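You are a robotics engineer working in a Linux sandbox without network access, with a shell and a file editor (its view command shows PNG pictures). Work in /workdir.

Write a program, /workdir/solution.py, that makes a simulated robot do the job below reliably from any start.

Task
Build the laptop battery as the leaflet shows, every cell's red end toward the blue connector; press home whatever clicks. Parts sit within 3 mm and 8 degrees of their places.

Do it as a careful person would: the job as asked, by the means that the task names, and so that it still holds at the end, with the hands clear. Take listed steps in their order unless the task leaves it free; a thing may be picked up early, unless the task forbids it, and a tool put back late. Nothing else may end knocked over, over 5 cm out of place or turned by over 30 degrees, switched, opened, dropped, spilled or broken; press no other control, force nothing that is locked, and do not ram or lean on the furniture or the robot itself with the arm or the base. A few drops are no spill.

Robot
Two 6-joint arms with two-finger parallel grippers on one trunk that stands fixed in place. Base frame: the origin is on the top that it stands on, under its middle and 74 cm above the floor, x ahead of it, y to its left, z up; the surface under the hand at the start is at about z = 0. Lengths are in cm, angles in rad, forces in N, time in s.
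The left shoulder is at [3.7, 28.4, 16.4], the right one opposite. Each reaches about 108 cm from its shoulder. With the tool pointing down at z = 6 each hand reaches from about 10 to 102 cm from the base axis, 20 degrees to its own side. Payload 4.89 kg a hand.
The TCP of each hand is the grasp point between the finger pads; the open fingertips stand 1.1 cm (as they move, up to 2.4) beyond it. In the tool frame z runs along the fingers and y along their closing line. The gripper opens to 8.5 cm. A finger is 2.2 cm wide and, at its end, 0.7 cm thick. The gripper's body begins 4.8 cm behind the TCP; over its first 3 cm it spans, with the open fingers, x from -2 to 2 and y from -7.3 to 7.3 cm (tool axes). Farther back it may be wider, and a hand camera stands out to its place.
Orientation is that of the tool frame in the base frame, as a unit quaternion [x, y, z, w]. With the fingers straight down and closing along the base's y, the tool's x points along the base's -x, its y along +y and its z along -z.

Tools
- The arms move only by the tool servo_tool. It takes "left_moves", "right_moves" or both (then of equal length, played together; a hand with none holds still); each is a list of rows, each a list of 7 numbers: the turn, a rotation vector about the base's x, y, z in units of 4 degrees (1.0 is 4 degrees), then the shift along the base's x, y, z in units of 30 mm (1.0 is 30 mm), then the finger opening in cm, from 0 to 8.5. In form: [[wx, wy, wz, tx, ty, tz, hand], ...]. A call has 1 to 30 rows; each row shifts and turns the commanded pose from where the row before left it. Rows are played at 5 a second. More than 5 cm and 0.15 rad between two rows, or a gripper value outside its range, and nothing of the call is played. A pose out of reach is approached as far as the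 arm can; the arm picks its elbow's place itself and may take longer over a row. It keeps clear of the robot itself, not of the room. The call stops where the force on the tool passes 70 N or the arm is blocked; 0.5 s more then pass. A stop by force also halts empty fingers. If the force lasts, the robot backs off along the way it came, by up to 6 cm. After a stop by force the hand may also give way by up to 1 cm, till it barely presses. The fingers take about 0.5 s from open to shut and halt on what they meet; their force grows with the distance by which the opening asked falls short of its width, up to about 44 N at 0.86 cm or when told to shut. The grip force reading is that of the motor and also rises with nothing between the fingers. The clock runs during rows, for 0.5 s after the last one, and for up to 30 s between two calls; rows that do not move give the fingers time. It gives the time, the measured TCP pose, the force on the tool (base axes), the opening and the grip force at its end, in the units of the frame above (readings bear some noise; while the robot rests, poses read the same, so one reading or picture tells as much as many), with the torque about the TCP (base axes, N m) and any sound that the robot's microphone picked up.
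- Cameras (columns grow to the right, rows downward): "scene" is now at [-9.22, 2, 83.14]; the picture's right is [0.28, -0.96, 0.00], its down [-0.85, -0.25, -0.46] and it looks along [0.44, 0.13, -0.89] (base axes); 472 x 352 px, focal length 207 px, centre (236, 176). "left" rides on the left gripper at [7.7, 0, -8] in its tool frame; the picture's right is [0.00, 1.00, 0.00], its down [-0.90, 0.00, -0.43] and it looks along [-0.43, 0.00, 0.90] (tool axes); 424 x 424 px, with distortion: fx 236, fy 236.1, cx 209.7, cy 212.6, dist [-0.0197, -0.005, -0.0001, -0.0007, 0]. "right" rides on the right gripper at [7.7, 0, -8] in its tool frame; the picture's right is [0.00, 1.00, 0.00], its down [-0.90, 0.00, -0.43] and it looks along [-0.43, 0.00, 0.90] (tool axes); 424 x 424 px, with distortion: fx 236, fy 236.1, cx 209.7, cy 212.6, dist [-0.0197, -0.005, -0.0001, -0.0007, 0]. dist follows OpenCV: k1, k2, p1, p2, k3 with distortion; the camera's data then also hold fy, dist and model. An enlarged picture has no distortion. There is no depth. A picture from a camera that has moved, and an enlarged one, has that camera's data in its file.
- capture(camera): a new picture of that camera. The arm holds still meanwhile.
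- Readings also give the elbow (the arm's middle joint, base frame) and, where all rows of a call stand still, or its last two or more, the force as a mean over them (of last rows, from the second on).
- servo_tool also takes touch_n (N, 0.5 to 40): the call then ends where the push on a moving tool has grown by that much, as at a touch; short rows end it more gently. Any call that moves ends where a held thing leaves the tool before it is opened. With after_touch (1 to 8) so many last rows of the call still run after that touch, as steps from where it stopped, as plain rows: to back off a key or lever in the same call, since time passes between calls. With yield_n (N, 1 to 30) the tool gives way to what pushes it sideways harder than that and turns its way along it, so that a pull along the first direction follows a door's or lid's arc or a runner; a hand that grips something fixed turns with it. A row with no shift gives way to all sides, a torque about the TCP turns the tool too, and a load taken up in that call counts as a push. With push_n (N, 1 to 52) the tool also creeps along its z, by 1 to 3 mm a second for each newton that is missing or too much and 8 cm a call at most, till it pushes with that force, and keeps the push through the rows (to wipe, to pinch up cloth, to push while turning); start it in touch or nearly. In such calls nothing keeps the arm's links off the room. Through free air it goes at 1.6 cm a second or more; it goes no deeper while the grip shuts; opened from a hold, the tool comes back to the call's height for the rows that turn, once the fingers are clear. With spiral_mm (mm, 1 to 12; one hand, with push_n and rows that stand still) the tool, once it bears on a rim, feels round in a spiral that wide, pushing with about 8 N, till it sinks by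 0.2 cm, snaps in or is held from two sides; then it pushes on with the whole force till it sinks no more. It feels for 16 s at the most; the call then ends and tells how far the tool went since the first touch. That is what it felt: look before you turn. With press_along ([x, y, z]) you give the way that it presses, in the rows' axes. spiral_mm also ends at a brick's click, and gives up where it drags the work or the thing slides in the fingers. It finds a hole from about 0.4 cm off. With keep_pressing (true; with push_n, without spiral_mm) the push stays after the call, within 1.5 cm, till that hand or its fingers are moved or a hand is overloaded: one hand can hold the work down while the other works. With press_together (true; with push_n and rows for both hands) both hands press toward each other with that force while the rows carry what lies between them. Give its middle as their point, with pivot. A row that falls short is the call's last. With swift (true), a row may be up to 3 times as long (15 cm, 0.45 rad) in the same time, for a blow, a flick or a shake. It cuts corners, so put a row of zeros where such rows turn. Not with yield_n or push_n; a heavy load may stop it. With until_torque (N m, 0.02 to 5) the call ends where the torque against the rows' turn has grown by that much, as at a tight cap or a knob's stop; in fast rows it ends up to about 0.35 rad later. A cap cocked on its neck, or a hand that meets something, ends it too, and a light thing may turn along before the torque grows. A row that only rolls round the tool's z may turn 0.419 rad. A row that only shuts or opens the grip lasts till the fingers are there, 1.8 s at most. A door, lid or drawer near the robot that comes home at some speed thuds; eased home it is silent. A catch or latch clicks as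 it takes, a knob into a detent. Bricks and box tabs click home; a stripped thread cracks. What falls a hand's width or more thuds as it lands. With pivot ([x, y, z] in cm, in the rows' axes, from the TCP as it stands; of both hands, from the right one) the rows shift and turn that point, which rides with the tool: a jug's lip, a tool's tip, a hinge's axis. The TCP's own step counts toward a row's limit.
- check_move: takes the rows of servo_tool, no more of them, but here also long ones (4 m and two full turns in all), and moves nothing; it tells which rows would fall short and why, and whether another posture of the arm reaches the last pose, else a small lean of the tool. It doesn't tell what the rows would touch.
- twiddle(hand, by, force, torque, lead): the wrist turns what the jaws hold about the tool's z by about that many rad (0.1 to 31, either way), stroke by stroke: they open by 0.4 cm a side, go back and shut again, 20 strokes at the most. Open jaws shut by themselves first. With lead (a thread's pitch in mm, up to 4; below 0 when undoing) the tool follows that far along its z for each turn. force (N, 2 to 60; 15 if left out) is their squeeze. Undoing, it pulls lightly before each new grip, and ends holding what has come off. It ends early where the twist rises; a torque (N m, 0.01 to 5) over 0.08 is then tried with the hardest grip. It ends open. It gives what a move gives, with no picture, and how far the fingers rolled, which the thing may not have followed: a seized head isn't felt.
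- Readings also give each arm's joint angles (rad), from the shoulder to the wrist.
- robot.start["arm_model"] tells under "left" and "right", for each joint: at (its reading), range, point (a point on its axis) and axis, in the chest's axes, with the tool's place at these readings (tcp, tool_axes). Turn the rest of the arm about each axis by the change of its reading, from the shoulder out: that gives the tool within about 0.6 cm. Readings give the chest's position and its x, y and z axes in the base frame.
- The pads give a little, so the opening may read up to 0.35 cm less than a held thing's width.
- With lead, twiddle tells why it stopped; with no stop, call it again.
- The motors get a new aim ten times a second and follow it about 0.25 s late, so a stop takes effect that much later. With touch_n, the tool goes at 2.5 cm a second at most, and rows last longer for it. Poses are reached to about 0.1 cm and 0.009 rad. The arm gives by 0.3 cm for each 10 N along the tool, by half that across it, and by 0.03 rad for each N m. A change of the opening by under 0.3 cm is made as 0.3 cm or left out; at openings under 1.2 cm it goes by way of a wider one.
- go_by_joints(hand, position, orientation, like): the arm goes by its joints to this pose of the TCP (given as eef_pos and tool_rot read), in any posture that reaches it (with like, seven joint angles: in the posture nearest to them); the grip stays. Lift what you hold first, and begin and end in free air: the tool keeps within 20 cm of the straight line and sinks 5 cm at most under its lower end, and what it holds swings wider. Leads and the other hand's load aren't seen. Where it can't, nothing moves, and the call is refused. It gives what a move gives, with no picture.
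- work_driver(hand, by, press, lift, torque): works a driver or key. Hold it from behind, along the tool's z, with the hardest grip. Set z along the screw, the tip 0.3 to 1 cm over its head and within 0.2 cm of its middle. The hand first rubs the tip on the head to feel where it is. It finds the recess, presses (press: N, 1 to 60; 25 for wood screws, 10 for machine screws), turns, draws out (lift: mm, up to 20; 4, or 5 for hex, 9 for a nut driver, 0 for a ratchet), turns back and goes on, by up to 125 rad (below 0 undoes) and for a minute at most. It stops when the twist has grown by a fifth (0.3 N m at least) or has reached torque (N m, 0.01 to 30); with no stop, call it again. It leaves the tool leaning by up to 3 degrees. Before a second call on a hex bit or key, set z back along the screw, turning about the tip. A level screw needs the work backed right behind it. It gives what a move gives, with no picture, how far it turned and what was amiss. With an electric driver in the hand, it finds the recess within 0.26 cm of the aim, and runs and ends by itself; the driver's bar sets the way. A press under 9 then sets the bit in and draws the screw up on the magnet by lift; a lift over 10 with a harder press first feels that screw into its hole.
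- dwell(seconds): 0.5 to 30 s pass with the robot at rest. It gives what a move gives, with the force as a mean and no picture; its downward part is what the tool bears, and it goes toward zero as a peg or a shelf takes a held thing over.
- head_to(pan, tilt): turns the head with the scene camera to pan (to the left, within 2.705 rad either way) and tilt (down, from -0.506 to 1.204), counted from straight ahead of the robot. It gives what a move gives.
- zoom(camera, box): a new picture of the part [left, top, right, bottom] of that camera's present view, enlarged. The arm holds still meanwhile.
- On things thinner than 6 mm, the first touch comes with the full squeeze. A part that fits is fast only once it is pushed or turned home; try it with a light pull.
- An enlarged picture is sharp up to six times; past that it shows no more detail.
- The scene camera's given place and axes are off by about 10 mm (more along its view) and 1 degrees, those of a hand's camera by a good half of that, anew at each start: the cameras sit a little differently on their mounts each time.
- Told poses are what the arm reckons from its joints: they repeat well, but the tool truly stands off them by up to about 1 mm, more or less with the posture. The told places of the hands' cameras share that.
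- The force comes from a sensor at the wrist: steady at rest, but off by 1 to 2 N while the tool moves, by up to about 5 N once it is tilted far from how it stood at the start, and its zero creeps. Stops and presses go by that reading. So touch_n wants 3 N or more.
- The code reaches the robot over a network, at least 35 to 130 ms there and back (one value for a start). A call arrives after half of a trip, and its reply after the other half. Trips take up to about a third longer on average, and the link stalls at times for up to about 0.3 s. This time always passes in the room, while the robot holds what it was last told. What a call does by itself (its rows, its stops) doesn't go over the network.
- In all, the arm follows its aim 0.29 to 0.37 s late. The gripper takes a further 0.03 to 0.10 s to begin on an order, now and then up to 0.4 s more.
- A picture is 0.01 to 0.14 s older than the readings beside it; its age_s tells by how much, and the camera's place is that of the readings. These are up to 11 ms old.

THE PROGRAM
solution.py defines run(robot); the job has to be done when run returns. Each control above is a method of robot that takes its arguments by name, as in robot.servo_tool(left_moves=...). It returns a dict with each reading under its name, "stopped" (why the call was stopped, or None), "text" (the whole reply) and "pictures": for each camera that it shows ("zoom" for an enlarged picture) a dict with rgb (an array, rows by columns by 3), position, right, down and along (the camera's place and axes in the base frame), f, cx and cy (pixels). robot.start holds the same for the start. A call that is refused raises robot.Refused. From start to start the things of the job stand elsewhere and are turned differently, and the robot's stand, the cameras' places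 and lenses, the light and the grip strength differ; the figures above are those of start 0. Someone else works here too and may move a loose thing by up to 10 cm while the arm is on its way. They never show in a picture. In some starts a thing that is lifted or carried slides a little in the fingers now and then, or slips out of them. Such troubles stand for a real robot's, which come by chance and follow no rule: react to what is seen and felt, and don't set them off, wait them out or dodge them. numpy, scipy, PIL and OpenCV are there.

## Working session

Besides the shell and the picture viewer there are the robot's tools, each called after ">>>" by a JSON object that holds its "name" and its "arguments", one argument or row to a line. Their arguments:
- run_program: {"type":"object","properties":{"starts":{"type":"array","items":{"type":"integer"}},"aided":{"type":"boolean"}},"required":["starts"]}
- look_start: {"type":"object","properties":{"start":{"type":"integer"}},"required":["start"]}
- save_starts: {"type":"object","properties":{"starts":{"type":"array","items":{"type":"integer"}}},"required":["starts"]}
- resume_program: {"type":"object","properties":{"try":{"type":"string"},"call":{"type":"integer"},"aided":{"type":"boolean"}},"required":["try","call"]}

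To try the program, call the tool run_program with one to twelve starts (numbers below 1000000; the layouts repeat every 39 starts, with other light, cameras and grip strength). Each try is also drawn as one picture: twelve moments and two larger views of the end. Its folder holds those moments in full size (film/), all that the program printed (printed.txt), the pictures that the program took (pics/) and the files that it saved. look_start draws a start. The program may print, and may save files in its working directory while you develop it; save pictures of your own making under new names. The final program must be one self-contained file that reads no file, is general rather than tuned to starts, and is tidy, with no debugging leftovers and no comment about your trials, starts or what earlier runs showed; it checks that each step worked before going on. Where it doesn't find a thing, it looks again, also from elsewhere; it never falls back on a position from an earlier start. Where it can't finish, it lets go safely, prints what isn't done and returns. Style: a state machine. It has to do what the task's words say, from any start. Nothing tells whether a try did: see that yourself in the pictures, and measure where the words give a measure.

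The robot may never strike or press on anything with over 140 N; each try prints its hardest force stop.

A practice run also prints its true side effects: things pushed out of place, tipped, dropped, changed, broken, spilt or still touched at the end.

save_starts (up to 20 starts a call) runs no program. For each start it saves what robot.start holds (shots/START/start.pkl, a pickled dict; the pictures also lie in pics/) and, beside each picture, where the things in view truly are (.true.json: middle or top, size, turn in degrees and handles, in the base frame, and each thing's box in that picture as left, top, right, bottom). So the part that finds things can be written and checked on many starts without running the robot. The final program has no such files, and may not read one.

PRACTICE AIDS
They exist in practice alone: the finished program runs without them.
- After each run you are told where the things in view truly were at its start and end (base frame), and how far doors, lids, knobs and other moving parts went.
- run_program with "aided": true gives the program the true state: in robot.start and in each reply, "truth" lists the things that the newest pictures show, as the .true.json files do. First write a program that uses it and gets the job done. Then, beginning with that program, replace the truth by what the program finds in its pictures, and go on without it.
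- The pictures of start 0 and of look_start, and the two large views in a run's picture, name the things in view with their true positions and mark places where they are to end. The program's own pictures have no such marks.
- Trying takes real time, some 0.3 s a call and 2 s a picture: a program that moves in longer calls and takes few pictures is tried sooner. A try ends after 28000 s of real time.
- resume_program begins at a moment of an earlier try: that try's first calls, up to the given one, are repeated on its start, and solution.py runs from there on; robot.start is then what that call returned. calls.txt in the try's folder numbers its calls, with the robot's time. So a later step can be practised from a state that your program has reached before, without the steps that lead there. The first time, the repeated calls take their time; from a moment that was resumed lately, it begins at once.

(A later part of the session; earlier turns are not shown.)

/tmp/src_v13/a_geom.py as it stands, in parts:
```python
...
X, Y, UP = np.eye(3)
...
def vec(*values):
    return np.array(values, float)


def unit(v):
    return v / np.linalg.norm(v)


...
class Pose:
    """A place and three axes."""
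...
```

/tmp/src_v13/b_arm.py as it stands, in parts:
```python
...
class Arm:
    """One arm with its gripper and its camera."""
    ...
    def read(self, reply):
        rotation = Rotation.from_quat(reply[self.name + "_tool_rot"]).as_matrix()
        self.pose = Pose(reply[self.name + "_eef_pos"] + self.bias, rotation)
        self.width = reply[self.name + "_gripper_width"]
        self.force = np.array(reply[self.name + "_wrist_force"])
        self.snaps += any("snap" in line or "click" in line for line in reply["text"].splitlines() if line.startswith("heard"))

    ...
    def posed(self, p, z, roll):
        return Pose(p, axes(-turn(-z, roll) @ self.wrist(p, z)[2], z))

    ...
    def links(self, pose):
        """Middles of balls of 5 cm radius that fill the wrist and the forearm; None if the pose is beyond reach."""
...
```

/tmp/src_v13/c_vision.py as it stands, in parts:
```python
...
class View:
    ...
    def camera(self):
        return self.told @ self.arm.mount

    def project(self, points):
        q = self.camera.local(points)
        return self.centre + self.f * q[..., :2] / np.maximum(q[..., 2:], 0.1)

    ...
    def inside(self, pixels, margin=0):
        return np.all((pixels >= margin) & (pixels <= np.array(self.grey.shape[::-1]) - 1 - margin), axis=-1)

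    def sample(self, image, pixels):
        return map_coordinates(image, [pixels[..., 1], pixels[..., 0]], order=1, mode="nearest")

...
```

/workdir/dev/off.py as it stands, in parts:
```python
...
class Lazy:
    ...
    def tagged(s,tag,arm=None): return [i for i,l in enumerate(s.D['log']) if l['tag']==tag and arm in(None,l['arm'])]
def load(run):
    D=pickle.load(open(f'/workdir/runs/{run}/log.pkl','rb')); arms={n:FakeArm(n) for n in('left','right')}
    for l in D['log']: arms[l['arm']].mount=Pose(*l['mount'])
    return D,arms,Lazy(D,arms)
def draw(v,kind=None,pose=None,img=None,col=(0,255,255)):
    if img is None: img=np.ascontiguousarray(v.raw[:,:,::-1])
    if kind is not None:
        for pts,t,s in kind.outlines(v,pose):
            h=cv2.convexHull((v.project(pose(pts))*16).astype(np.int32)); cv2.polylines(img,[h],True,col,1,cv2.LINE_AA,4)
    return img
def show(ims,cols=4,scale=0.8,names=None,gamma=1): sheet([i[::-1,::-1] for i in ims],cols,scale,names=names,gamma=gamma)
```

```bash
cd /workdir && sed -n 1,330p src/e_parts.py; cat dev/off.py
```

```text
# ---------------------------------------------------------------- the parts
# A part's own axes are the shell's axes once it is in its place.

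class Grip:
    """A way to hold a part, and what that is for: to "fit" it, to "move", to "roll" it over or to "pass" it on."""

    def __init__(self, kind, part_pose, purpose, cost, pad_end, approach, closing, landing=None):
        self.kind, self.part_pose, self.purpose, self.cost = kind, part_pose, purpose, cost
        self.width = 2 * kind.extent(closing)
        askew = purpose == "move" and max(abs(closing)) < 0.99
        self.narrowest = min(kind.size) if askew else self.width        # a part that is taken askew may turn square
        hand = Pose(pad_end - fingertip(self.width) * approach, np.column_stack([np.cross(closing, approach), closing, approach]))
        self.held = hand.inverse()                                      # the part's pose in the tool's frame
        self.landing = -part_pose.R[2] if landing is None else landing  # its own way that is down when it is put aside
        self.flush = pad_end @ approach > kind.boundary(approach)       # whether the fingertips reach past its underside
        self.grounded = False                                           # and have to be felt down onto what bears it
        self.sidelong = False                                           # whether the hand comes in from the side
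        self.opening = self.stops = None

    def tool_at(self, part_pose):
        return part_pose @ self.held.inverse()

    @property
    def tool(self):
        return self.tool_at(self.part_pose)

    @property
    def from_above(self):
        return self.tool.R[2, 2] < -0.62

    @property
    def way_out(self):
        """The way that the hand comes and goes, within the plane of the pads."""
        _, closing, approach = self.tool.R.T
        return square_to(-approach * (1, 1, 0.6) if self.sidelong else UP, closing)

    @property
    def bite(self):
        """How much of a pad, in square cm, lies against the part."""
        pad = [(x, 0, fingertip(self.width) - z) for x, z in product(np.arange(-1.05, 1.1, 0.1), np.arange(0.05, 2, 0.1))]
        return 0.01 * np.sum(self.kind.solid(self.held).distance(pad) < 0)

    @property
    def landing_height(self):
        """How high the part's middle is when it, or else the pad, first touches what it is put aside on."""
        pad = hand_solids(self.held.inverse(), self.width)[0]
        return max(self.kind.extent(self.landing), np.max(pad.corners() @ self.landing))


def lowest_axis(pose):
    """The own axis of a pose, with its sign, that points most nearly down."""
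    index = np.argmax(np.abs(pose.R[2]))
    return -np.sign(pose.R[2, index]) * np.eye(3)[index]


def laid_flat(pose):
    """The pose turned the least so that one of its own axes points straight down."""
    down = pose.R @ lowest_axis(pose)
    return pose.turned(turn(np.cross(down, -UP) + 1e-9, angle_between(down, -UP)), pose.p)


def top_up(pose):
    """Of the poses of a part whose top and bottom are alike, the one with its z the higher."""
    return pose if pose.R[2, 2] >= 0 else pose @ spin(X, 180)


def toward_robot(direction):
    return bearing(-direction if direction[0] > 0 else direction)


class Kind:
    """What all parts of one kind have in common."""

    name, size, tint = "", None, ""
    closing = Y                 # the own axis along which the fingers close to put it in
    depth = 0.6                 # how far the fingertips then reach below its top
    leans, shifts = (0,), (0,)  # how the hand may lean about the closing line for that, and stand off its middle
    skews = (0,)                # how far off square the fingers may close on it, only to move it
    slacks = (1.1, 0.6)         # how much wider than the part the fingers open to reach for it
    release = 0.5               # and to let go of it in the shell
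    twins = (0, 180)            # turns about its z after which it looks the same
    entry = 1.3                 # height over its seat at which it can first meet something
    caught = 0.28               # if it stops higher than this over its seat, it has missed its place
    gentle = 4                  # the force with which it is felt in
    steps = vec(0.09, 0.09, 2)  # the steps along, across and round in which its place is felt for
    lead = 0.12                 # where it gets lower by this much, it is taken to be nearer its place
    slide = 0                   # how far it is then slid toward the far side, out of the way of the upper shell's wall
    snaps = False               # whether it has to be pressed home
    play = None                 # how far along and across it may be seen off its seat, if that has to be looked at
    press_points = (0,)         # where along its x the fingertips press or feel its top
    field, leeway = 8.0, 180    # the span of a close picture, and how far a side view may swing
    free = vec(0.6, 0.6, 0.5, 6, 6, 10)

    def __init__(self):
        self.points = skin(np.outer(self.size, (-0.5, 0.5)), 0.8)

    # shape

    def solid(self, pose):
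        return Solid(pose, self.size)

    def extent(self, direction):
        """How far the part reaches from its middle in one of its own directions."""
        return np.abs(direction) @ self.size / 2

    def boundary(self, direction):
        """How far it is from its middle to its surface in one of its own directions."""
        return np.min(self.size / 2 / np.maximum(np.abs(direction), 1e-6))

    def aligned(self, pose, seat):
        """Whether it lies so nearly square to a seat that it comes right when it is pressed."""
        return pose.degrees_from(seat) < 16

    # seeing it

    def outlines(self, view, pose):
        """Convex pieces of the model: own points, the tint that sets it off, and whether it has more or less of it."""
        return [(corners(self.size), self.tint, 1)]

    def spot(self, view, bench):
        """Rough poses of the parts of this kind that a picture shows."""
        return []

    def measure(self, pose, views, reach=0.6):
        return fit(self, pose, views, self.free, reach=reach)

    def astray(self, pose, view):
        """Its pose, if a view shows it elsewhere along its own length, which its long sides don't tell; else None."""
        half = int(self.size[0] / 2)
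        fits = [fit(self, pose.shifted(shift * pose.R[:, 0]), [view], vec(0.5, 0.05, 0.05, 0.3, 1, 0.3), pose.R, 0.6)
                for shift in range(-half, half + 1)]
        best, support = max(fits, key=lambda result: result[1])
        return best if support > fits[half][1] + 0.12 and best.cm_from(pose) > 0.5 else None

    def sides(self, pose):
        """The ways, as azimuths, from which it is looked at besides from above."""
        return (180,)

    def candidates(self, pose, views, bench):
        """Poses near the given one that may be the part's, each with how well the views bear it out."""
        starts = [pose] + [spotted for spotted in self.spot(views[0], bench) if 0.3 < spotted.cm_from(pose) < 5]
        return [self.measure(start.raised(rise), views, 0.9) for start in starts
                for rise in ((0, 1, -1) if bench.over_shell(start.p, 2) else (0,))]

    def named(self, pose, views):
        """Of the poses that have the same outline, the one that the part is to be known by."""
        return pose

    def recognise(self, part, views, bench):
        """The part's pose, and how well the views bear that out."""
        fits = [bench.lay(self, views, *result) for result in self.candidates(part.pose, views, bench)]
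        fits = [(pose, support * (1 if bench.bears(part, pose) else 0.6)) for pose, support in fits
                if not bench.accounted_for(self, pose, but=part)]
        pose, support = max(fits, key=lambda result: result[1] + 0.1 * (laid_flat(result[0]).degrees_from(result[0]) < 1),
                            default=(part.pose, 0.0))
        elsewhere = self.astray(pose, views[0])
        if elsewhere and not bench.accounted_for(self, elsewhere, but=part):
            pose, support = bench.lay(self, views, *self.measure(elsewhere, views))
        return self.named(pose, views), support

    # holding it

    def holds(self, pose, purpose, cost, closing, down, reach, leans=(0,), shifts=(0,)):
        """Grips that close along one own direction and come along another, till the fingertips are reach past the middle."""
        for sign, lean, shift in product((1, -1), leans, shifts):
            pad_end = down * (reach - PAD_HALF * abs(np.sin(np.radians(lean)))) + shift * np.cross(closing, down)
            yield Grip(self, pose, purpose, cost + abs(lean) / 12 + abs(shift), pad_end, turn(closing, lean) @ down, sign * closing)

    def fitting_grips(self, pose, place):
        reach = (place.depth or self.depth) - self.size[2] / 2
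        return self.holds(pose, "fit", 0, self.closing, -UP, reach, self.leans, self.shifts)

    def righting_grips(self, pose):
        """Grips for a part that does not lie as it is to go in."""
        return []

    def moving_grips(self, pose):
        for axis, skew in product(np.eye(3), self.skews):
            if abs(axis @ pose.R[2]) < 0.6 and 2 * self.extent(axis) < 7.5:
                down = square_to(-pose.R[2], axis)
                closing, half, cost = turn(down, skew) @ axis, self.boundary(down), 10 + abs(skew) / 8
                if half < 0.3:
                    yield from self.holds(pose, "move", cost, closing, down, half + 0.1, (0,), (0, 0.6, -0.6, 1.5, -1.5))
                    continue
                for depth, shallow in ((min(1.1, 2 * half - 0.12), 0), (0.5, 2))[:1 + (half > 0.5)]:
                    grips = self.holds(pose, "move", cost + shallow, closing, down, depth - half, (0, 15, -15, 30, -30), (0, 0.6, -0.6))
                    yield from (grip for grip in grips if grip.bite > 0.3)

    def grips(self, pose, place):
        return [*self.fitting_grips(pose, place), *self.righting_grips(pose), *self.moving_grips(pose)]


class Slab(Kind):
    """A thin part that goes in on edge; its bottom tapers."""

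    TAPER = vec(0.11, 0.11, 0.18)
    passing_shifts = (0,)   # where along it one hand may hold it out to the other

    def ends(self, pose):
        """Frames in the middles of both ends of its upper face, with x outward, y toward its top and z out of the face."""
        thin, long = np.eye(3)[np.argsort(self.size)[[0, 2]]]
        face = thin * np.sign(thin @ pose.R[2])
        return [pose @ Pose((end + face) * self.size / 2, np.column_stack([end, UP, face])) for end in (long, -long)]

    def uprightness(self, end, view):
        """How much better one of its ends fits a view as it is than upside down."""
        half, (cut, _, rise) = self.size[2] / 2, self.TAPER
        outline = np.array([(-0.5, half), (0, half), (0, rise - half), (-cut, -half), (-0.5, -half)])
        return outline_merit(view, end, outline) - outline_merit(view, end, outline * (1, -1))

    def righting_grips(self, pose):
        """If it lies flat: grips across its top and bottom edges, from which the other hand can take it."""
        down = -pose.R[2]
        if max(abs(down[2]), abs(down[np.argmax(self.size)])) > 0.35:
            return []
        return self.holds(pose, "pass", 3, square_to(UP, down), down, self.boundary(down) + 0.1, (0,), self.passing_shifts)


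class Plate(Slab):
    name, size, tint = "contact plate", vec(0.12, 4.6, 1.8), "bright"
    leans, slacks, entry, caught, press_points, leeway = (0, 12, -12), (1.0, 0.6), 1.2, 0.55, (), 60
    slide, play, passing_shifts, DOMES = 0.17, (0.55, 0.3), (0, 0.4, -0.4), 1.1

    def solid(self, pose):
        return Solid(pose, (0.25, 4.6, 1.8))

    def extent(self, direction):
        return max(super().extent(direction), 0.125)

    def domes(self, side):
        return [np.vstack([ring((side * x, y, 0), r, Y, UP, 16) for x, r in ((0.06, 0.44), (0.125, 0.22))])
                for y in (-self.DOMES, self.DOMES)]

    def outlines(self, view, pose):
        facing = unit(pose.local(view.camera.p))
        pieces = []
        if pose.R[2, 2] > 0.7 and facing[2] > 0.3:
            pieces.append((corners(self.size * (1, 1, 0), (0, 0, 0.9)), "bright", 1))
        if abs(facing[0]) > 0.22:
            pieces += [(dome, "gold", 1) for dome in self.domes(np.sign(facing[0]))] + [(corners(self.size), "bright", 0)]
        return pieces

    def dome_pairs(self, view, z, slack):
        domes = [middle for middle, area, _ in view.blobs(view.tint("gold") > 0.3, z) if 0.05 < area < 1.0]
        return [(a, b) for i, a in enumerate(domes) for b in domes[:i] if abs(np.linalg.norm(a - b) - 2 * self.DOMES) < slack]

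    def spot(self, view, bench):
        for a, b in self.dome_pairs(view, bench.top + 0.8, 0.33):
            yield Pose((a + b) / 2, axes(square_to(view.camera.p - a, unit(a - b)), UP))
        for _, _, outline in view.blobs(view.tint("pale") > 1.8, bench.top + 1.8):
            middle, length, width, heading = rectangle(outline)
            if abs(length - self.size[1]) < 0.5 and width < 0.45 and bench.over_shell(middle):
                yield flat_pose(middle - 0.9 * UP, heading - 90)

    def sides(self, pose):
        front = bearing(pose.R[:, 0] * np.sign(pose.R[2, 0] + 0.3) + 1e-3 * pose.R[:, 2])
        return front - 35, front + 35

    def candidates(self, pose, views, bench):
        if bench.over_shell(pose.p):
            standing, support = fit(STANDING_PLATE, flat_pose(pose.p, bearing(pose.R[:, 1]) - 90), views, vec(0.6, 0.6, 0.6, 8, 0.1, 10), pose.R)
            yield standing, support - 0.25
        else:
            yield self.measure(pose, views, 0.4)
        domes = self.locate_domes(pose, views)
        if domes is None:
            return
        along = unit(domes[1] - domes[0])
        for tip in range(-75, 91, 15):
            start = Pose(domes.mean(axis=0), axes(np.cross(along, UP), square_to(UP, along)) @ turn(Y, tip))
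            start = start.shifted(-0.09 * np.sign(start.local(views[-1].camera.p)[0]) * start.R[:, 0])
            if start.p[2] - self.extent(start.R[2]) > bench.ground(start.p) - 0.35:
                yield fit(self, start, views, vec(0.1, 0.1, 0.1, 2, 8, 2), start.R, 0.2)

    def locate_domes(self, pose, views):
        """Where the pair of domes nearest to pose is, by the views that agree best about it; or None."""
        sightings = [[(view, np.array(pair)) for pair in self.dome_pairs(view, pose.p[2], 0.6)] for view in views]
        found = []
        for these, those in combinations(sightings, 2):
            for (view_a, a), (view_b, b) in product(these, those):
                b = b if (a[1] - a[0]) @ (b[1] - b[0]) > 0 else b[::-1]
                domes, gaps = triangulate(view_a, view_a.project(a), view_b, view_b.project(b))
                off, misfit = np.linalg.norm(domes.mean(axis=0) - pose.p), abs(np.linalg.norm(domes[1] - domes[0]) - 2 * self.DOMES)
                if gaps.max() < 0.3 and misfit < 0.3 and off < 4:
                    found.append((off + 3 * (gaps.max() + misfit), domes))
        return min(found, key=lambda result: result[0], default=(0, None))[1]

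    def named(self, pose, views):
        pose = top_up(pose)
        return pose if pose.local(views[-1].camera.p)[0] > 0 else pose @ spin(UP, 180)


class StandingPlate(Plate):
    """A plate as it shows in the shell, which its faces mirror: its top and, end-on, what of its end is over the rim."""

    def outlines(self, view, pose):
        facing = unit(pose.local(view.camera.p))[1]
        top = corners(self.size * (1, 1, 0), (0, 0, 0.9))
        end = corners((self.size[0], 0, 1.0), (0, np.sign(facing) * self.size[1] / 2, 0.4))
        return [(piece, "bright", 1) for piece in ((top, end) if abs(facing) > 0.55 else (top,))]

    def measure(self, pose, views, reach=0.2):
        starts = [pose @ Pose((shift, 0, 0), turn(Y, lean)) for shift in (0, 0.18, -0.18) for lean in (0, 9, -9)]
        pose, support = max((fit(self, start, views, vec(0.2, 0.05, 0.05, 0.5, 10, 3), pose.R, reach) for start in starts),
                            key=lambda result: result[1])
        top = pose([(0, y, 0.9) for y in np.linspace(-2.1, 2.1, 30)])
        pale = [(view.saturation < 0.3) & (view.value > 0.5 * np.percentile(view.value, 85)) for view in views]
        return pose, support * np.mean([view.sample(mask.astype(float), view.project(top)) for view, mask in zip(views, pale)])


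class Cell(Kind):
    name, size, tint = "cell", vec(6.5, 1.8, 1.8), "cell"
    depth, leans, shifts, twins, entry, caught, field = 1.2, (0, 10, -10), (0, 0.4, -0.4), (0,), 2.1, 1.3, 10.0
    free = vec(0.8, 0.8, 0.6, 8, 8, 12)
    ROLLS = (0, 15, -15, 28, -28)

    def solid(self, pose):
        return Solid(pose, self.size, cylinder=True)

    def extent(self, direction):
        return 3.25 * abs(direction[0]) + 0.9 * np.hypot(*direction[1:])

    def aligned(self, pose, seat):
        return angle_between(pose.R[:, 0], seat.R[:, 0]) < 16

    def outlines(self, view, pose):
        def tube(*xs):
            return np.vstack([ring((x, 0, 0), 0.89, Y, UP) for x in xs])
"""offline helpers: load logs as Views"""
import sys,pickle,glob
sys.path.insert(0,'/workdir/dev')
from sheet import sheet
for f in sorted(glob.glob('/workdir/src/*.py')): exec(compile(open(f).read(),f,'exec'))
np.set_printoptions(precision=2,suppress=True,linewidth=220)
class FakeArm:
    def __init__(s,name): s.name=name; s.mount=Pose((0,0,0)); s.white=None; s.offset=np.zeros(3)
class Lazy:
    def __init__(s,D,arms): s.D,s.arms,s.c=D,arms,{}
    def __len__(s): return len(s.D['log'])
    def __getitem__(s,i):
        if isinstance(i,slice): return [s[j] for j in range(*i.indices(len(s)))]
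        if i not in s.c:
            if len(s.c)>60: s.c.pop(next(iter(s.c)))
            l=s.D['log'][i]; a=s.arms[l['arm']]; a.pose=Pose(*l['tool']); a.width=l['width']; a.white=l['white']; a.offset=l.get('offset',np.zeros(3))
            v=View(l['pic'],a); v.tool=a.pose; v.tag=l['tag']; v.truth=l['truth']; v.target=l['target']; v.raw=l['pic']['rgb']; v.index=i; s.c[i]=v
        return s.c[i]
    def tagged(s,tag,arm=None): return [i for i,l in enumerate(s.D['log']) if l['tag']==tag and arm in(None,l['arm'])]
def load(run):
    D=pickle.load(open(f'/workdir/runs/{run}/log.pkl','rb')); arms={n:FakeArm(n) for n in('left','right')}
    for l in D['log']: arms[l['arm']].mount=Pose(*l['mount'])
    return D,arms,Lazy(D,arms)
def draw(v,kind=None,pose=None,img=None,col=(0,255,255)):
    if img is None: img=np.ascontiguousarray(v.raw[:,:,::-1])
    if kind is not None:
        for pts,t,s in kind.outlines(v,pose):
            h=cv2.convexHull((v.project(pose(pts))*16).astype(np.int32)); cv2.polylines(img,[h],True,col,1,cv2.LINE_AA,4)
    return img
def show(ims,cols=4,scale=0.8,names=None,gamma=1): sheet([i[::-1,::-1] for i in ims],cols,scale,names=names,gamma=gamma)
```

```bash
cd /workdir && grep -c "leant\|hardest press" runs/*/trace.txt | grep -v ":0" | head -40; grep "leant" runs/067_start32/trace.txt | cut -c1-200; grep "hardest press" runs/067_start32/trace.txt | tail -1; grep -h "!!" runs/0[3-6]*/trace.txt | sed 's/[-0-9.]\+/N/g; s/t=N.*//' | sort | uniq -c | sort -rn | head -30
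```

```text
runs/067_start32/trace.txt:235
   !! the right wrist leant on something, up to 122 N t=677.1 [ 56.52 -27.27   6.41]
   !! the right wrist leant on something, up to 51 N t=706.5 [ 55.22 -27.47   6.68]
   !! the right wrist leant on something, up to 131 N t=734.8 [ 56.6  -27.41   6.36]
   !! the right wrist leant on something, up to 78 N t=764.5 [ 55.2  -27.48   6.59]
   !! the right wrist leant on something, up to 57 N t=794.1 [ 56.41 -27.35   6.53]
   !! the right wrist leant on something, up to 54 N t=824.7 [ 55.28 -27.39   6.62]
   !! the right wrist leant on something, up to 58 N t=852.9 [ 55.31 -27.36   6.5 ]
   !! the right wrist leant on something, up to 55 N t=884.5 [ 55.23 -27.36   6.62]
   !! the right wrist leant on something, up to 156 N t=911.8 [ 56.55 -27.24   6.46]
   !! the right wrist leant on something, up to 53 N t=939.8 [ 56.52 -27.34   6.46]
   !! the right wrist leant on something, up to 60 N t=969.9 [ 55.32 -27.35   6.54]
   !! the right wrist leant on something, up to 56 N t=997.6 [ 55.31 -27.4    6.5 ]
   !! the right wrist leant on something, up to 52 N t=1027.8 [ 55.25 -27.35   6.5 ]
   !! the right wrist leant on something, up to 54 N t=1055.0 [ 56.47 -27.41   6.57]
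   !! the right wrist leant on something, up to 9 N t=1056.0 [ 56.45 -27.42   6.57]
   !! the right wrist leant on something, up to 20 N t=1058.3 [ 56.46 -27.51   9.06]
   !! the right wrist leant on something, up to 12 N t=1062.4 [41.16 -4.71 12.63]
   !! the right wrist leant on something, up to 51 N t=1083.2 [ 55.27 -27.45   6.6 ]
   !! the right wrist leant on something, up to 64 N t=1113.6 [ 55.26 -27.33   6.53]
   !! the right wrist leant on something, up to 47 N t=1142.1 [ 55.13 -27.33   6.66]
   !! the right wrist leant on something, up to 71 N t=1172.6 [ 55.31 -27.33   6.44]
   !! the right wrist leant on something, up to 65 N t=1203.6 [ 55.17 -27.32   6.55]
   !! the right wrist leant on something, up to 50 N t=1232.5 [ 55.28 -27.36   6.63]
   !! the right wrist leant on something, up to 52 N t=1261.3 [ 55.18 -27.42   6.61]
   !! the right wrist leant on something, up to 59 N t=1289.5 [ 56.41 -27.33   6.57]
   !! the right wrist leant on something, up to 6 N t=1290.5 [ 56.39 -27.35   6.57]
   !! the right wrist leant on something, up to 92 N t=1319.5 [ 56.57 -27.32   6.5 ]
   !! the right wrist leant on something, up to 54 N t=1350.6 [ 55.15 -27.35   6.51]
   !! hardest press of base, trunk or arm so far: 68 N t=1357.1 [ 35.95 -29.6   42.02]
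    869    !! heard: snap 
    207    !! hardest press of base, trunk or arm so far: N N 
     51    !! stopped in row N (left hand): the held thing left the tool; the commanded pose is now the measured one 
     28    !! the right wrist leant on something, up to N N 
     24    !! stopped in row N (right hand): the arm was blocked (hand on something outside); the commanded pose is now the measured one 
     23    !! stopped in row N (right hand): the held thing left the tool; the commanded pose is now the measured one 
      2    !! heard: thud 
      1    !! stopped in row N (right hand): the arm was blocked (arm near the robot's body); the commanded pose is now the measured one 
```

```bash
cd /workdir && ls runs/066_start32/film; python3 dev/sheet.py runs/066_start32/film/*08*.png runs/066_start32/film/*09*.png -c 2 -s 1.0 2>&1 | tail -3; ls shots | head -50; cat dev/sheet.py | head -40
```

```text
00_0s.png
01_50s.png
02_86s.png
03_145s.png
04_208s.png
05_327s.png
06_453s.png
07_659s.png
08_778s.png
09_961s.png
10_1128s.png
11_1326s.png
0
1
10
11
12
13
14
15
16
17
18
19
2
256
3
390
391
392
393
394
395
396
397
398
399
4
400
401
402
403
404
405
406
407
408
5
6
7
8
9
import sys,cv2,glob,numpy as np
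def sheet(ims, cols=3, scale=1.0, out='/tmp/m.png', gamma=1.0, names=None):
    ims=[cv2.resize(i,None,fx=scale,fy=scale,interpolation=cv2.INTER_CUBIC if scale>1 else cv2.INTER_AREA) for i in ims]
    H=max(i.shape[0] for i in ims); W=max(i.shape[1] for i in ims)
    rows=(len(ims)+cols-1)//cols
    m=np.zeros((rows*H,cols*W,3),np.uint8)
    for k,i in enumerate(ims):
        if gamma!=1: i=(255*(i/255.)**gamma).astype(np.uint8)
        i=np.ascontiguousarray(i)
        if names: cv2.putText(i,str(names[k]),(3,14),0,0.5,(0,255,255),1)
        m[k//cols*H:k//cols*H+i.shape[0],k%cols*W:k%cols*W+i.shape[1]]=i
    cv2.imwrite(out,m)
if __name__=='__main__':
    import argparse
    a=argparse.ArgumentParser(); a.add_argument('f',nargs='+'); a.add_argument('-c',type=int,default=3); a.add_argument('-s',type=float,default=1); a.add_argument('-g',type=float,default=1); a.add_argument('-o',default='/tmp/m.png'); a.add_argument('-r',action='store_true')
    a=a.parse_args()
    ims=[cv2.imread(f) for f in a.f]
    if a.r: ims=[i[::-1,::-1] for i in ims]
    sheet(ims,a.c,a.s,a.o,a.g,[f.split('/')[-1][:-4] for f in a.f])
```

```bash
cd /workdir && cat > /tmp/w1.py <<'E'
exec(open('/workdir/dev/off.py').read())
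D,arms,V=load('067_start32')
print([(i,l['arm'],l['tag']) for i,l in enumerate(D['log'][:34])])
ims=[]
for i in [0,1]+V.tagged('take_stock')[:4:2]:
    v=V[i]; im=draw(v)
    for x in range(55,95,5):
        pts=v.project(np.array([(x,y,0) for y in np.linspace(-80,100,19)]))
        for p in pts: cv2.circle(im,tuple(int(a) for a in p),1,(0,0,255) if x%10==0 else (255,0,0),-1)
    ims.append(im); print(i,v.camera.p)
show(ims,2,1.4)
E
python3 /tmp/w1.py; cp /tmp/m.png /tmp/m1.png; python3 dev/sheet.py runs/066_start32/film/07*.png runs/066_start32/film/09*.png runs/066_start30/film/11*.png start0/pics/000_scene.png -c 2 -s 1.2
```

```text
[(0, 'left', 'survey'), (1, 'right', 'survey'), (2, 'left', 'survey'), (3, 'left', 'calibrate'), (4, 'left', 'calibrate'), (5, 'left', 'calibrate'), (6, 'left', 'calibrate'), (7, 'left', 'calibrate'), (8, 'left', 'calibrate'), (9, 'left', 'calibrate'), (10, 'right', 'calibrate'), (11, 'right', 'calibrate'), (12, 'right', 'calibrate'), (13, 'right', 'calibrate'), (14, 'right', 'calibrate'), (15, 'right', 'calibrate'), (16, 'right', 'calibrate'), (17, 'right', 'calibrate'), (18, 'right', 'take_stock'), (19, 'right', 'take_stock'), (20, 'right', 'take_stock'), (21, 'right', 'take_stock'), (22, 'right', 'take_stock'), (23, 'right', 'take_stock'), (24, 'left', 'take_stock'), (25, 'left', 'take_stock'), (26, 'right', 'examine'), (27, 'right', 'examine'), (28, 'right', 'examine'), (29, 'right', 'examine'), (30, 'right', 'examine'), (31, 'right', 'pick'), (32, 'right', 'insert'), (33, 'right', 'check')]
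0 [29.61 36.79 50.5 ]
1 [ 29.83 -24.81  51.49]
18 [27.34 13.64 35.47]
20 [27.35 -1.38 35.55]
```

View /tmp/m1.png

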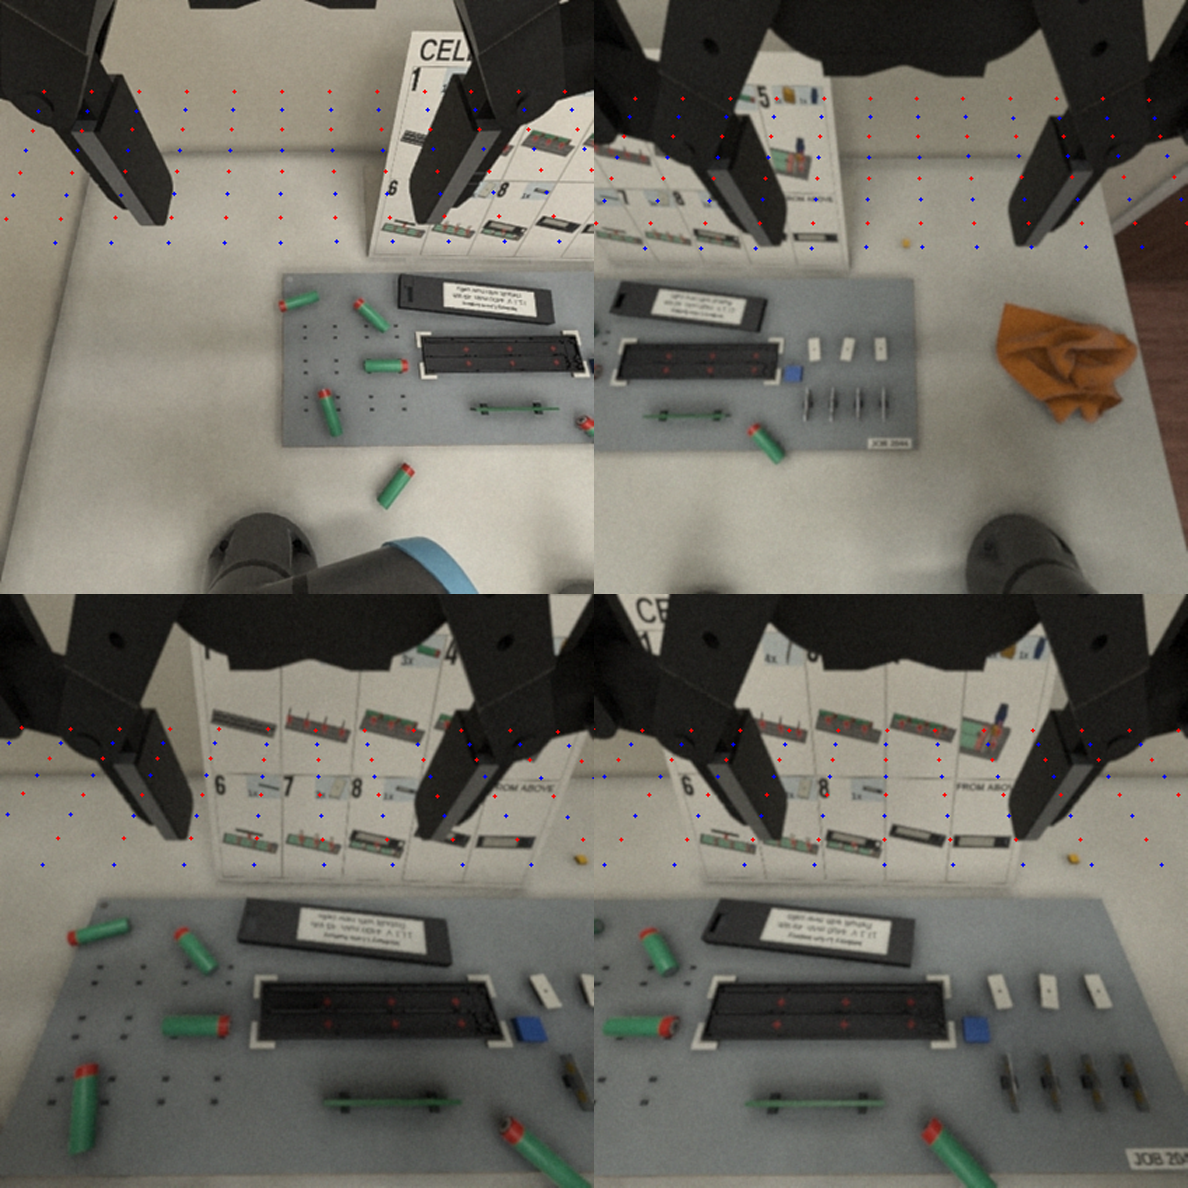

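View /tmp/m.png

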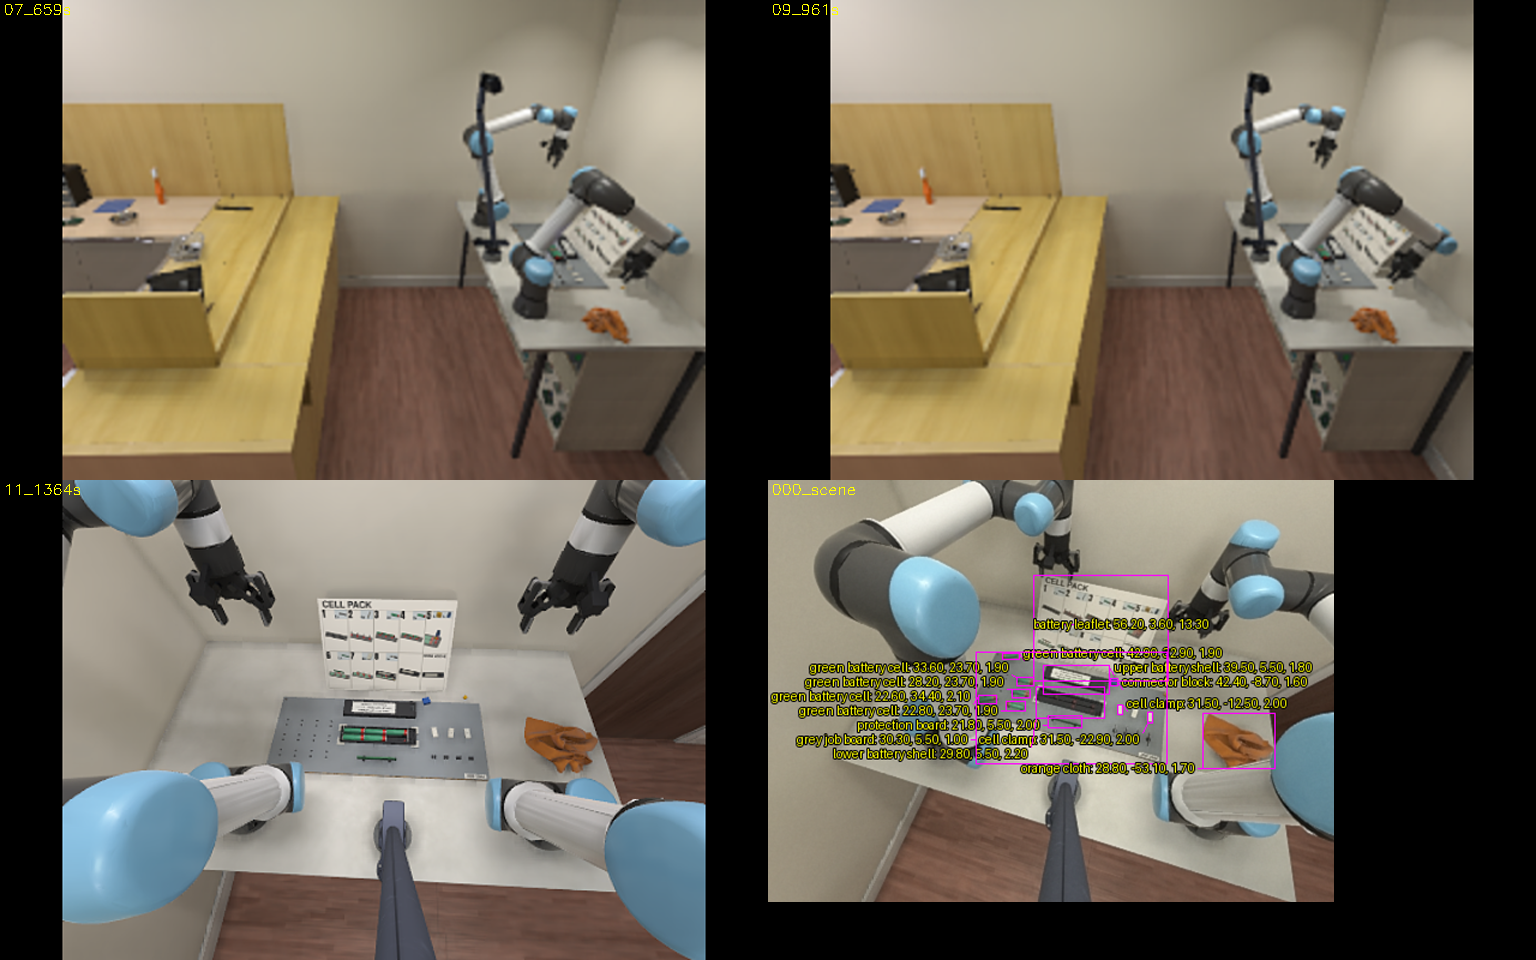

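```bash
cd /workdir && sed -n 330,420p src/e_parts.py; cat dev/mkresume.py; cat dev/log.py | head -50; ls dev
```

```text
            return np.vstack([ring((x, 0, 0), 0.89, Y, UP) for x in xs])
        return [(tube(-3.25, 3.16), "cell", 1), (tube(2.2, 3.16), "red", 1)]

    def measure(self, pose, views, reach=0.6):
        pose, support = super().measure(pose, views, reach)
        return Pose(pose.p, axes(pose.R[:, 0], square_to(UP, pose.R[:, 0]))), support

    def spot(self, view, bench):
        body = np.array([(-x, y, 0) for x in np.linspace(1, 5.6, 10) for y in (-0.6, 0, 0.6)])
        fitted = [Solid(cell.pose @ Pose((2.7, 0, 0)), (1.1, 1.5, 1.5)) for cell in bench.fitted((self,))]
        for band, area, _ in view.blobs((view.tint("red") > 0.5) & ~view.covered(fitted, 0.3), bench.top + 0.9):
            if 0.7 < area < 7:
                band = bench.settle(view, band, 0.9)
                green = np.array([view.sample(view.tint("green"), view.project(flat_pose(band, yaw)(body))).mean()
                                  for yaw in range(0, 360, 4)])
                peaks = [i for i in np.flatnonzero(green > 0.6) if np.argmax(np.roll(green, 5 - i)[:11]) == 5]
                fits = [self.measure(flat_pose(band, 4 * i) @ Pose((-2.7, 0, 0)), [view], 0.9) for i in peaks]
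                pose, support = max(fits, key=lambda result: result[1], default=(None, 0.0))
                if support > 0.35:
                    yield pose

    def fitting_grips(self, pose, place):
        for roll in self.ROLLS:
            yield from self.holds(pose @ spin(X, roll), "fit", abs(roll) / 12, Y, -UP, self.depth - 0.9, self.leans, self.shifts)

    def moving_grips(self, pose):
        for roll in self.ROLLS:
            yield from self.holds(pose @ spin(X, roll), "move", 10 + abs(roll) / 12, Y, -UP, 0.45,
                                  (0, 20, -20, 32, -32, 42, -42), (0, 1.4, -1.4))
        yield from self.holds(pose, "move", 16, X, -UP, 0.4, (0, 20, -20, 36, -36))
        for grip in self.holds(pose, "move", 17, X, -UP, 0.72, (41, -41), (0.5, -0.5)):
            grip.sidelong = True
            yield grip
        yield from self.holds(pose, "move", 18, Y, -UP, 0.08, (0,), (0, 1.4, -1.4))
        for roll in self.ROLLS:
            yield from self.holds(pose @ spin(X, roll), "move", 20 + abs(roll) / 12, X, -UP, -0.2 - abs(roll) / 100)


class Box(Kind):
    """A part that is a plain box of one colour, and may lie on any of its faces."""

    free = vec(0.5, 0.5, 0.6, 15, 15, 15)
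    FACES = (np.eye(3), turn(X, 90), turn(Y, 90))
    TIPS = [np.eye(3)] + [turn(axis, degrees) for axis in (X, Y) for degrees in (22, -22, 45, -45)]
    ROLL = 78

    def patches(self, view, z):
        """The patches of a close picture that may be this part, as View.blobs gives them."""
        least = 0.4 * np.prod(np.sort(self.size)[:2])
        return [blob for blob in view.blobs(view.mask(self.tint, 0.5, cv2.MORPH_CLOSE, 9), z) if blob[1] > least]

    def candidates(self, pose, views, bench):
        yield self.measure(pose, views, 0.6)
        patches = [min(self.patches(view, pose.p[2]), key=lambda patch: np.linalg.norm(patch[0] - pose.p), default=None) for view in views]
        if None in patches:
            return
        shapes = [view.project(patch[2]).astype(np.float32) for view, patch in zip(views, patches)]
        middles = [vec(m["m10"], m["m01"])[None] / max(m["m00"], 1e-6) for m in map(cv2.moments, shapes)]
        middle = np.mean([triangulate(views[i - 1], middles[i - 1], views[i], middles[i])[0][0] for i in range(len(views))], axis=0)
        if not np.linalg.norm(middle - pose.p) < 4:
            return
        heading, body = rectangle(patches[0][2])[3], bevelled(self.size, 0.06)

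        def overlap(guess):
            total = 0
            for view, shape in zip(views, shapes):
                hull = cv2.convexHull(view.project(guess(body)).astype(np.float32))
                both = cv2.intersectConvexConvex(hull, shape)[0]
                total += both / (cv2.contourArea(hull) + cv2.contourArea(shape) - both)
            return total

        guesses = [max((Pose(middle, turn(UP, heading + yaw) @ tip @ face) for yaw in range(0, 360, 10)), key=overlap)
                   for tip in self.TIPS for face in self.FACES]
        for guess in guesses[:3] + sorted(guesses[3:], key=overlap)[-3:]:
            yield self.measure(guess, views, 0.25 + 0.05 * max(self.size))

    def named(self, pose, views):
        return top_up(pose)

    def righting_grips(self, pose):
        down = lowest_axis(pose)
        side = np.eye(3)[np.argmin(self.size[:2])]
        for aim in (side, -side) if down[2] > 0.5 else () if down[2] < -0.5 else (-UP,):
            closing = np.cross(down, aim)
            landing = turn(closing, self.ROLL) @ down
            for rank, lean in enumerate((35, 43, 28)):
                approach = turn(closing, lean) @ down
                pad = np.cross(approach, closing) * PAD_HALF
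                lowest = (self.extent(down) - 0.12 - abs(pad @ down), self.extent(landing) - abs(pad @ landing), 0)
                pad_end = np.linalg.solve(np.array([down, landing, closing]), lowest)
                for sign in (1, -1):
"""writes /tmp/x_resume.py, which takes up the given tries at a place; args: run:filled:call ..."""
exec(open('/workdir/dev/off.py').read())
import re,json
out={}
for arg in sys.argv[1:]:
    run,filled,call=arg.split(':'); filled,call=int(filled),int(call)
    D=pickle.load(open(f'/workdir/runs/{run}/log.pkl','rb')); L=open(f'/workdir/runs/{run}/trace.txt').read()
    upto=L[:L.index('call=%d '%call)]
    nums=lambda s:[float(x) for x in s.split()]
    arms={}
    for n in('left','right'):
        l=[l for l in D['log'] if l['arm']==n][-1]
        trim=re.findall(r'trim %s \[(.*?)\]'%n,L)
        arms[n]=dict(mount=[l['mount'][0].tolist(),l['mount'][1].tolist()],white=l['white'].tolist(),offset=l['offset'].tolist(),felt=nums(trim[0]) if trim else [0,0,0])
    shells=re.findall(r'shell v\d+ \[(.*?)\] y(\S+)',upto)
    board=re.findall(r'mount left .*?\] rms \S+ \[(.*?)\] y(\S+)',L)[0]
    parts=[(t['name'],t['centre'],t['yaw']) for l in D['log'] if l['tag']=='take_stock' for t in l['truth'] if 'upper battery' in t['name']][:1]
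    out[int(run.split('start')[1])]=dict(arms=arms,filled=filled,shell=(nums(shells[-1][0]),float(shells[-1][1])),board=(nums(board[0]),float(board[1])),leaflet=nums(re.findall(r'leaflet \[(.*?)\]',L)[0]),parts=parts)
model=pickle.load(open(sorted(glob.glob('/workdir/shots/*/start.pkl'))[0],'rb'))['arm_model']
open('/tmp/x_resume.py','w').write('''
RESUME=%r
def resumed(self):
    S=RESUME[START]
    b=self.bench=Bench(flat_pose(*S['board']),self.bases); b.shell=flat_pose(*S['shell'])
    b.leaflet,b.leaflet_width=leaflet_pose(vec(*S['leaflet']),-90),46
    for p in b.places[:S['filled']]: p.filled=True
    for p in b.places[:S['filled']+1]: p.upright=[]
    b.parts=[Part(COVER,flat_pose(c,y)) for n,c,y in S['parts']]
    for arm in self.arms:
        A=S['arms'][arm.name]; arm.mount=Pose(*A['mount']); arm.white=np.array(A['white'],np.float32); arm.offset=np.array(A['offset']); arm.felt=np.array(A['felt']); arm.calibrated=True
        arm.snap(); arm.opening=min(8.5,arm.width); arm.station='post' if arm.pose.p[2]>40 and arm.pose.p[2]<45 else 'overhead' if arm.pose.p[2]>55 else None
    return 'choose'
Assembly.survey=resumed
_run=run
def run(robot):
    class R:
        def __getattr__(s,k): return getattr(robot,k)
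    r=R(); st=dict(robot.dwell(seconds=0.5)); st['arm_model']={n:{'point':[[6.0,42.0*s,0.0]]} for n,s in(('left',1),('right',-1))}
    st['pictures']={n:robot.capture(camera=n)['pictures'][n] for n in('left','right')}; r.start=st
    _run(r)
'''%out)
print(out.keys(), model['left']['point'][0])


# ======== dev logging
import pickle, time
np.set_printoptions(precision=2, suppress=True, linewidth=220)
LOG = []; TAG = ['']; TRUTH = [[]]; NOW = [0]
_snap = Arm.snap
def snap(self, target=None, field=None):
    robot = self.robot; orig = robot.zoom; got = {}
    class P:
        def __getattr__(s, k): return getattr(robot, k)
        def zoom(s, **kw): got['r'] = orig(**kw); return got['r']
    self.robot = P()
    try: v = _snap(self, target, field)
    finally: self.robot = robot
    r = got['r']; TRUTH[0] = r.get('truth', []); pic = dict(r['pictures']['zoom'])
    v.index = len(LOG)
    LOG.append(dict(tag=TAG[0], arm=self.name, pic=pic, tool=(self.pose.p, self.pose.R), width=self.width, truth=TRUTH[0], target=target, bias=self.bias, offset=self.offset,
                    mount=(self.mount.p, self.mount.R), white=self.white))
    return v
Arm.snap = snap
def save(**kw): pickle.dump(dict(log=LOG, **kw), open('log.pkl', 'wb'))
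across.py
base.py
base2.py
calib0.py
calib1.py
coverstat.py
dims.py
e1.py
e10.py
e11.py
e2.py
e3.py
e4.py
e5.py
e6.py
e7.py
e8.py
e9.py
ed.py
fake.py
leaf.py
lint.py
log.py
meas.py
mkresume.py
off.py
raw.py
recal.py
sheet.py
sweep.py
tangent.py
trace.py
v.py
x_diag.py
x_drag.py
x_drop.py
x_flat.py
x_goon.py
x_pcb.py
x_reach.py
x_settle.py
x_short.py
x_survey.py
```

```bash
cd /workdir && cat > /tmp/w2.py <<'E'
exec(open('/workdir/dev/off.py').read())
a=Arm.__new__(Arm); a.side=-1; a.base=vec(6,-42,16.4)
for p in ((55.2,-27.4,6.6),(56.5,-27.3,6.4)):
    pose=a.posed(vec(*p),unit(vec(-.57,-.05,-.82)),1)
    print('model reaches x',a.links(pose)[:,0].max()+5)
import matplotlib
for run in ['067_start32','067_start30']+[r.split('/')[-1] for r in sorted(glob.glob('/workdir/runs/065*'))[:6]]:
    D,arms,V=load(run)
    sh=Pose(*[f for f in D['fits'] if f['kind']=='lower shell' and f['pose']][0]['pose'])
    out=[]
    for name,outward,along,i in (('backL',Y,X,0),('backR',Y,X,1),('left',-X,Y,0),('right',X,Y,1)):
        v=V[i]; ds=np.arange(30 if 'back' in name else 40,95 if 'back' not in name else 60,0.25)
        ts=np.arange(-65,-26,1.) if name=='backL' else np.arange(30,60,1.) if name=='backR' else np.arange(-25,25,1.)
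        px=v.project(sh(ts[:,None,None]*along+ds[None,:,None]*outward-UP))
        shown=v.inside(px,3)&(v.sample(cv2.dilate(v.blind,np.ones((9,9))),px)<0.5)
        g=np.log(v.sample(v.grey,px)+0.02); k=10
        gr=np.ma.masked_array(np.minimum(g[:,:-2*k],g[:,2*k:])-g[:,k:-k],~(shown[:,:-2*k]&shown[:,2*k:]))
        m=np.ma.median(gr,axis=0).filled(0); j=np.argmax(m)
        out.append('%s %.1f (%.2f, next %.2f)'%(name,ds[k+j],m[j],m[np.abs(np.arange(len(m))-j)>14].max()))
    print(run,sh.p,' | '.join(out))
E
sed -i '/import matplotlib/d' /tmp/w2.py; python3 /tmp/w2.py
```

```text
model reaches x 76.45471849010927
model reaches x 77.75461537053347
067_start32 [34.77  5.42  1.04] backL 40.0 (0.22, next 0.00) | backR 40.0 (0.18, next 0.00) | left 71.2 (0.34, next 0.00) | right 78.2 (0.03, next 0.00)
067_start30 [29.83  5.52  1.03] backL 40.2 (0.22, next -0.00) | backR 40.2 (0.18, next -0.00) | left 71.2 (0.34, next 0.00) | right 72.8 (0.01, next 0.00)
065_start289 [34.75 10.49  1.11] backL 40.0 (0.19, next 0.00) | backR 40.0 (0.20, next 0.00) | left 71.0 (0.33, next 0.00) | right 85.2 (0.00, next 0.00)
065_start290 [29.68  5.45  1.02] backL 40.0 (0.21, next -0.00) | backR 40.2 (0.20, next 0.00) | left 71.0 (0.38, next 0.00) | right 82.0 (0.02, next 0.00)
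065_start291 [34.77 10.5   1.08] backL 40.0 (0.18, next 0.00) | backR 40.2 (0.19, next -0.00) | left 71.0 (0.31, next 0.00) | right 84.8 (0.01, next 0.01)
065_start292 [29.82  5.53  1.05] backL 40.2 (0.21, next -0.00) | backR 40.0 (0.26, next 0.00) | left 71.2 (0.35, next 0.00) | right 71.2 (0.02, next 0.00)
065_start293 [29.81  5.63  1.03] backL 40.0 (0.21, next -0.00) | backR 40.2 (0.19, next 0.00) | left 71.0 (0.37, next 0.00) | right 71.8 (0.03, next 0.01)
065_start294 [29.8   5.46  1.02] backL 40.0 (0.21, next -0.00) | backR 40.0 (0.23, next 0.00) | left 71.2 (0.32, next 0.01) | right 71.2 (0.02, next 0.01)
```

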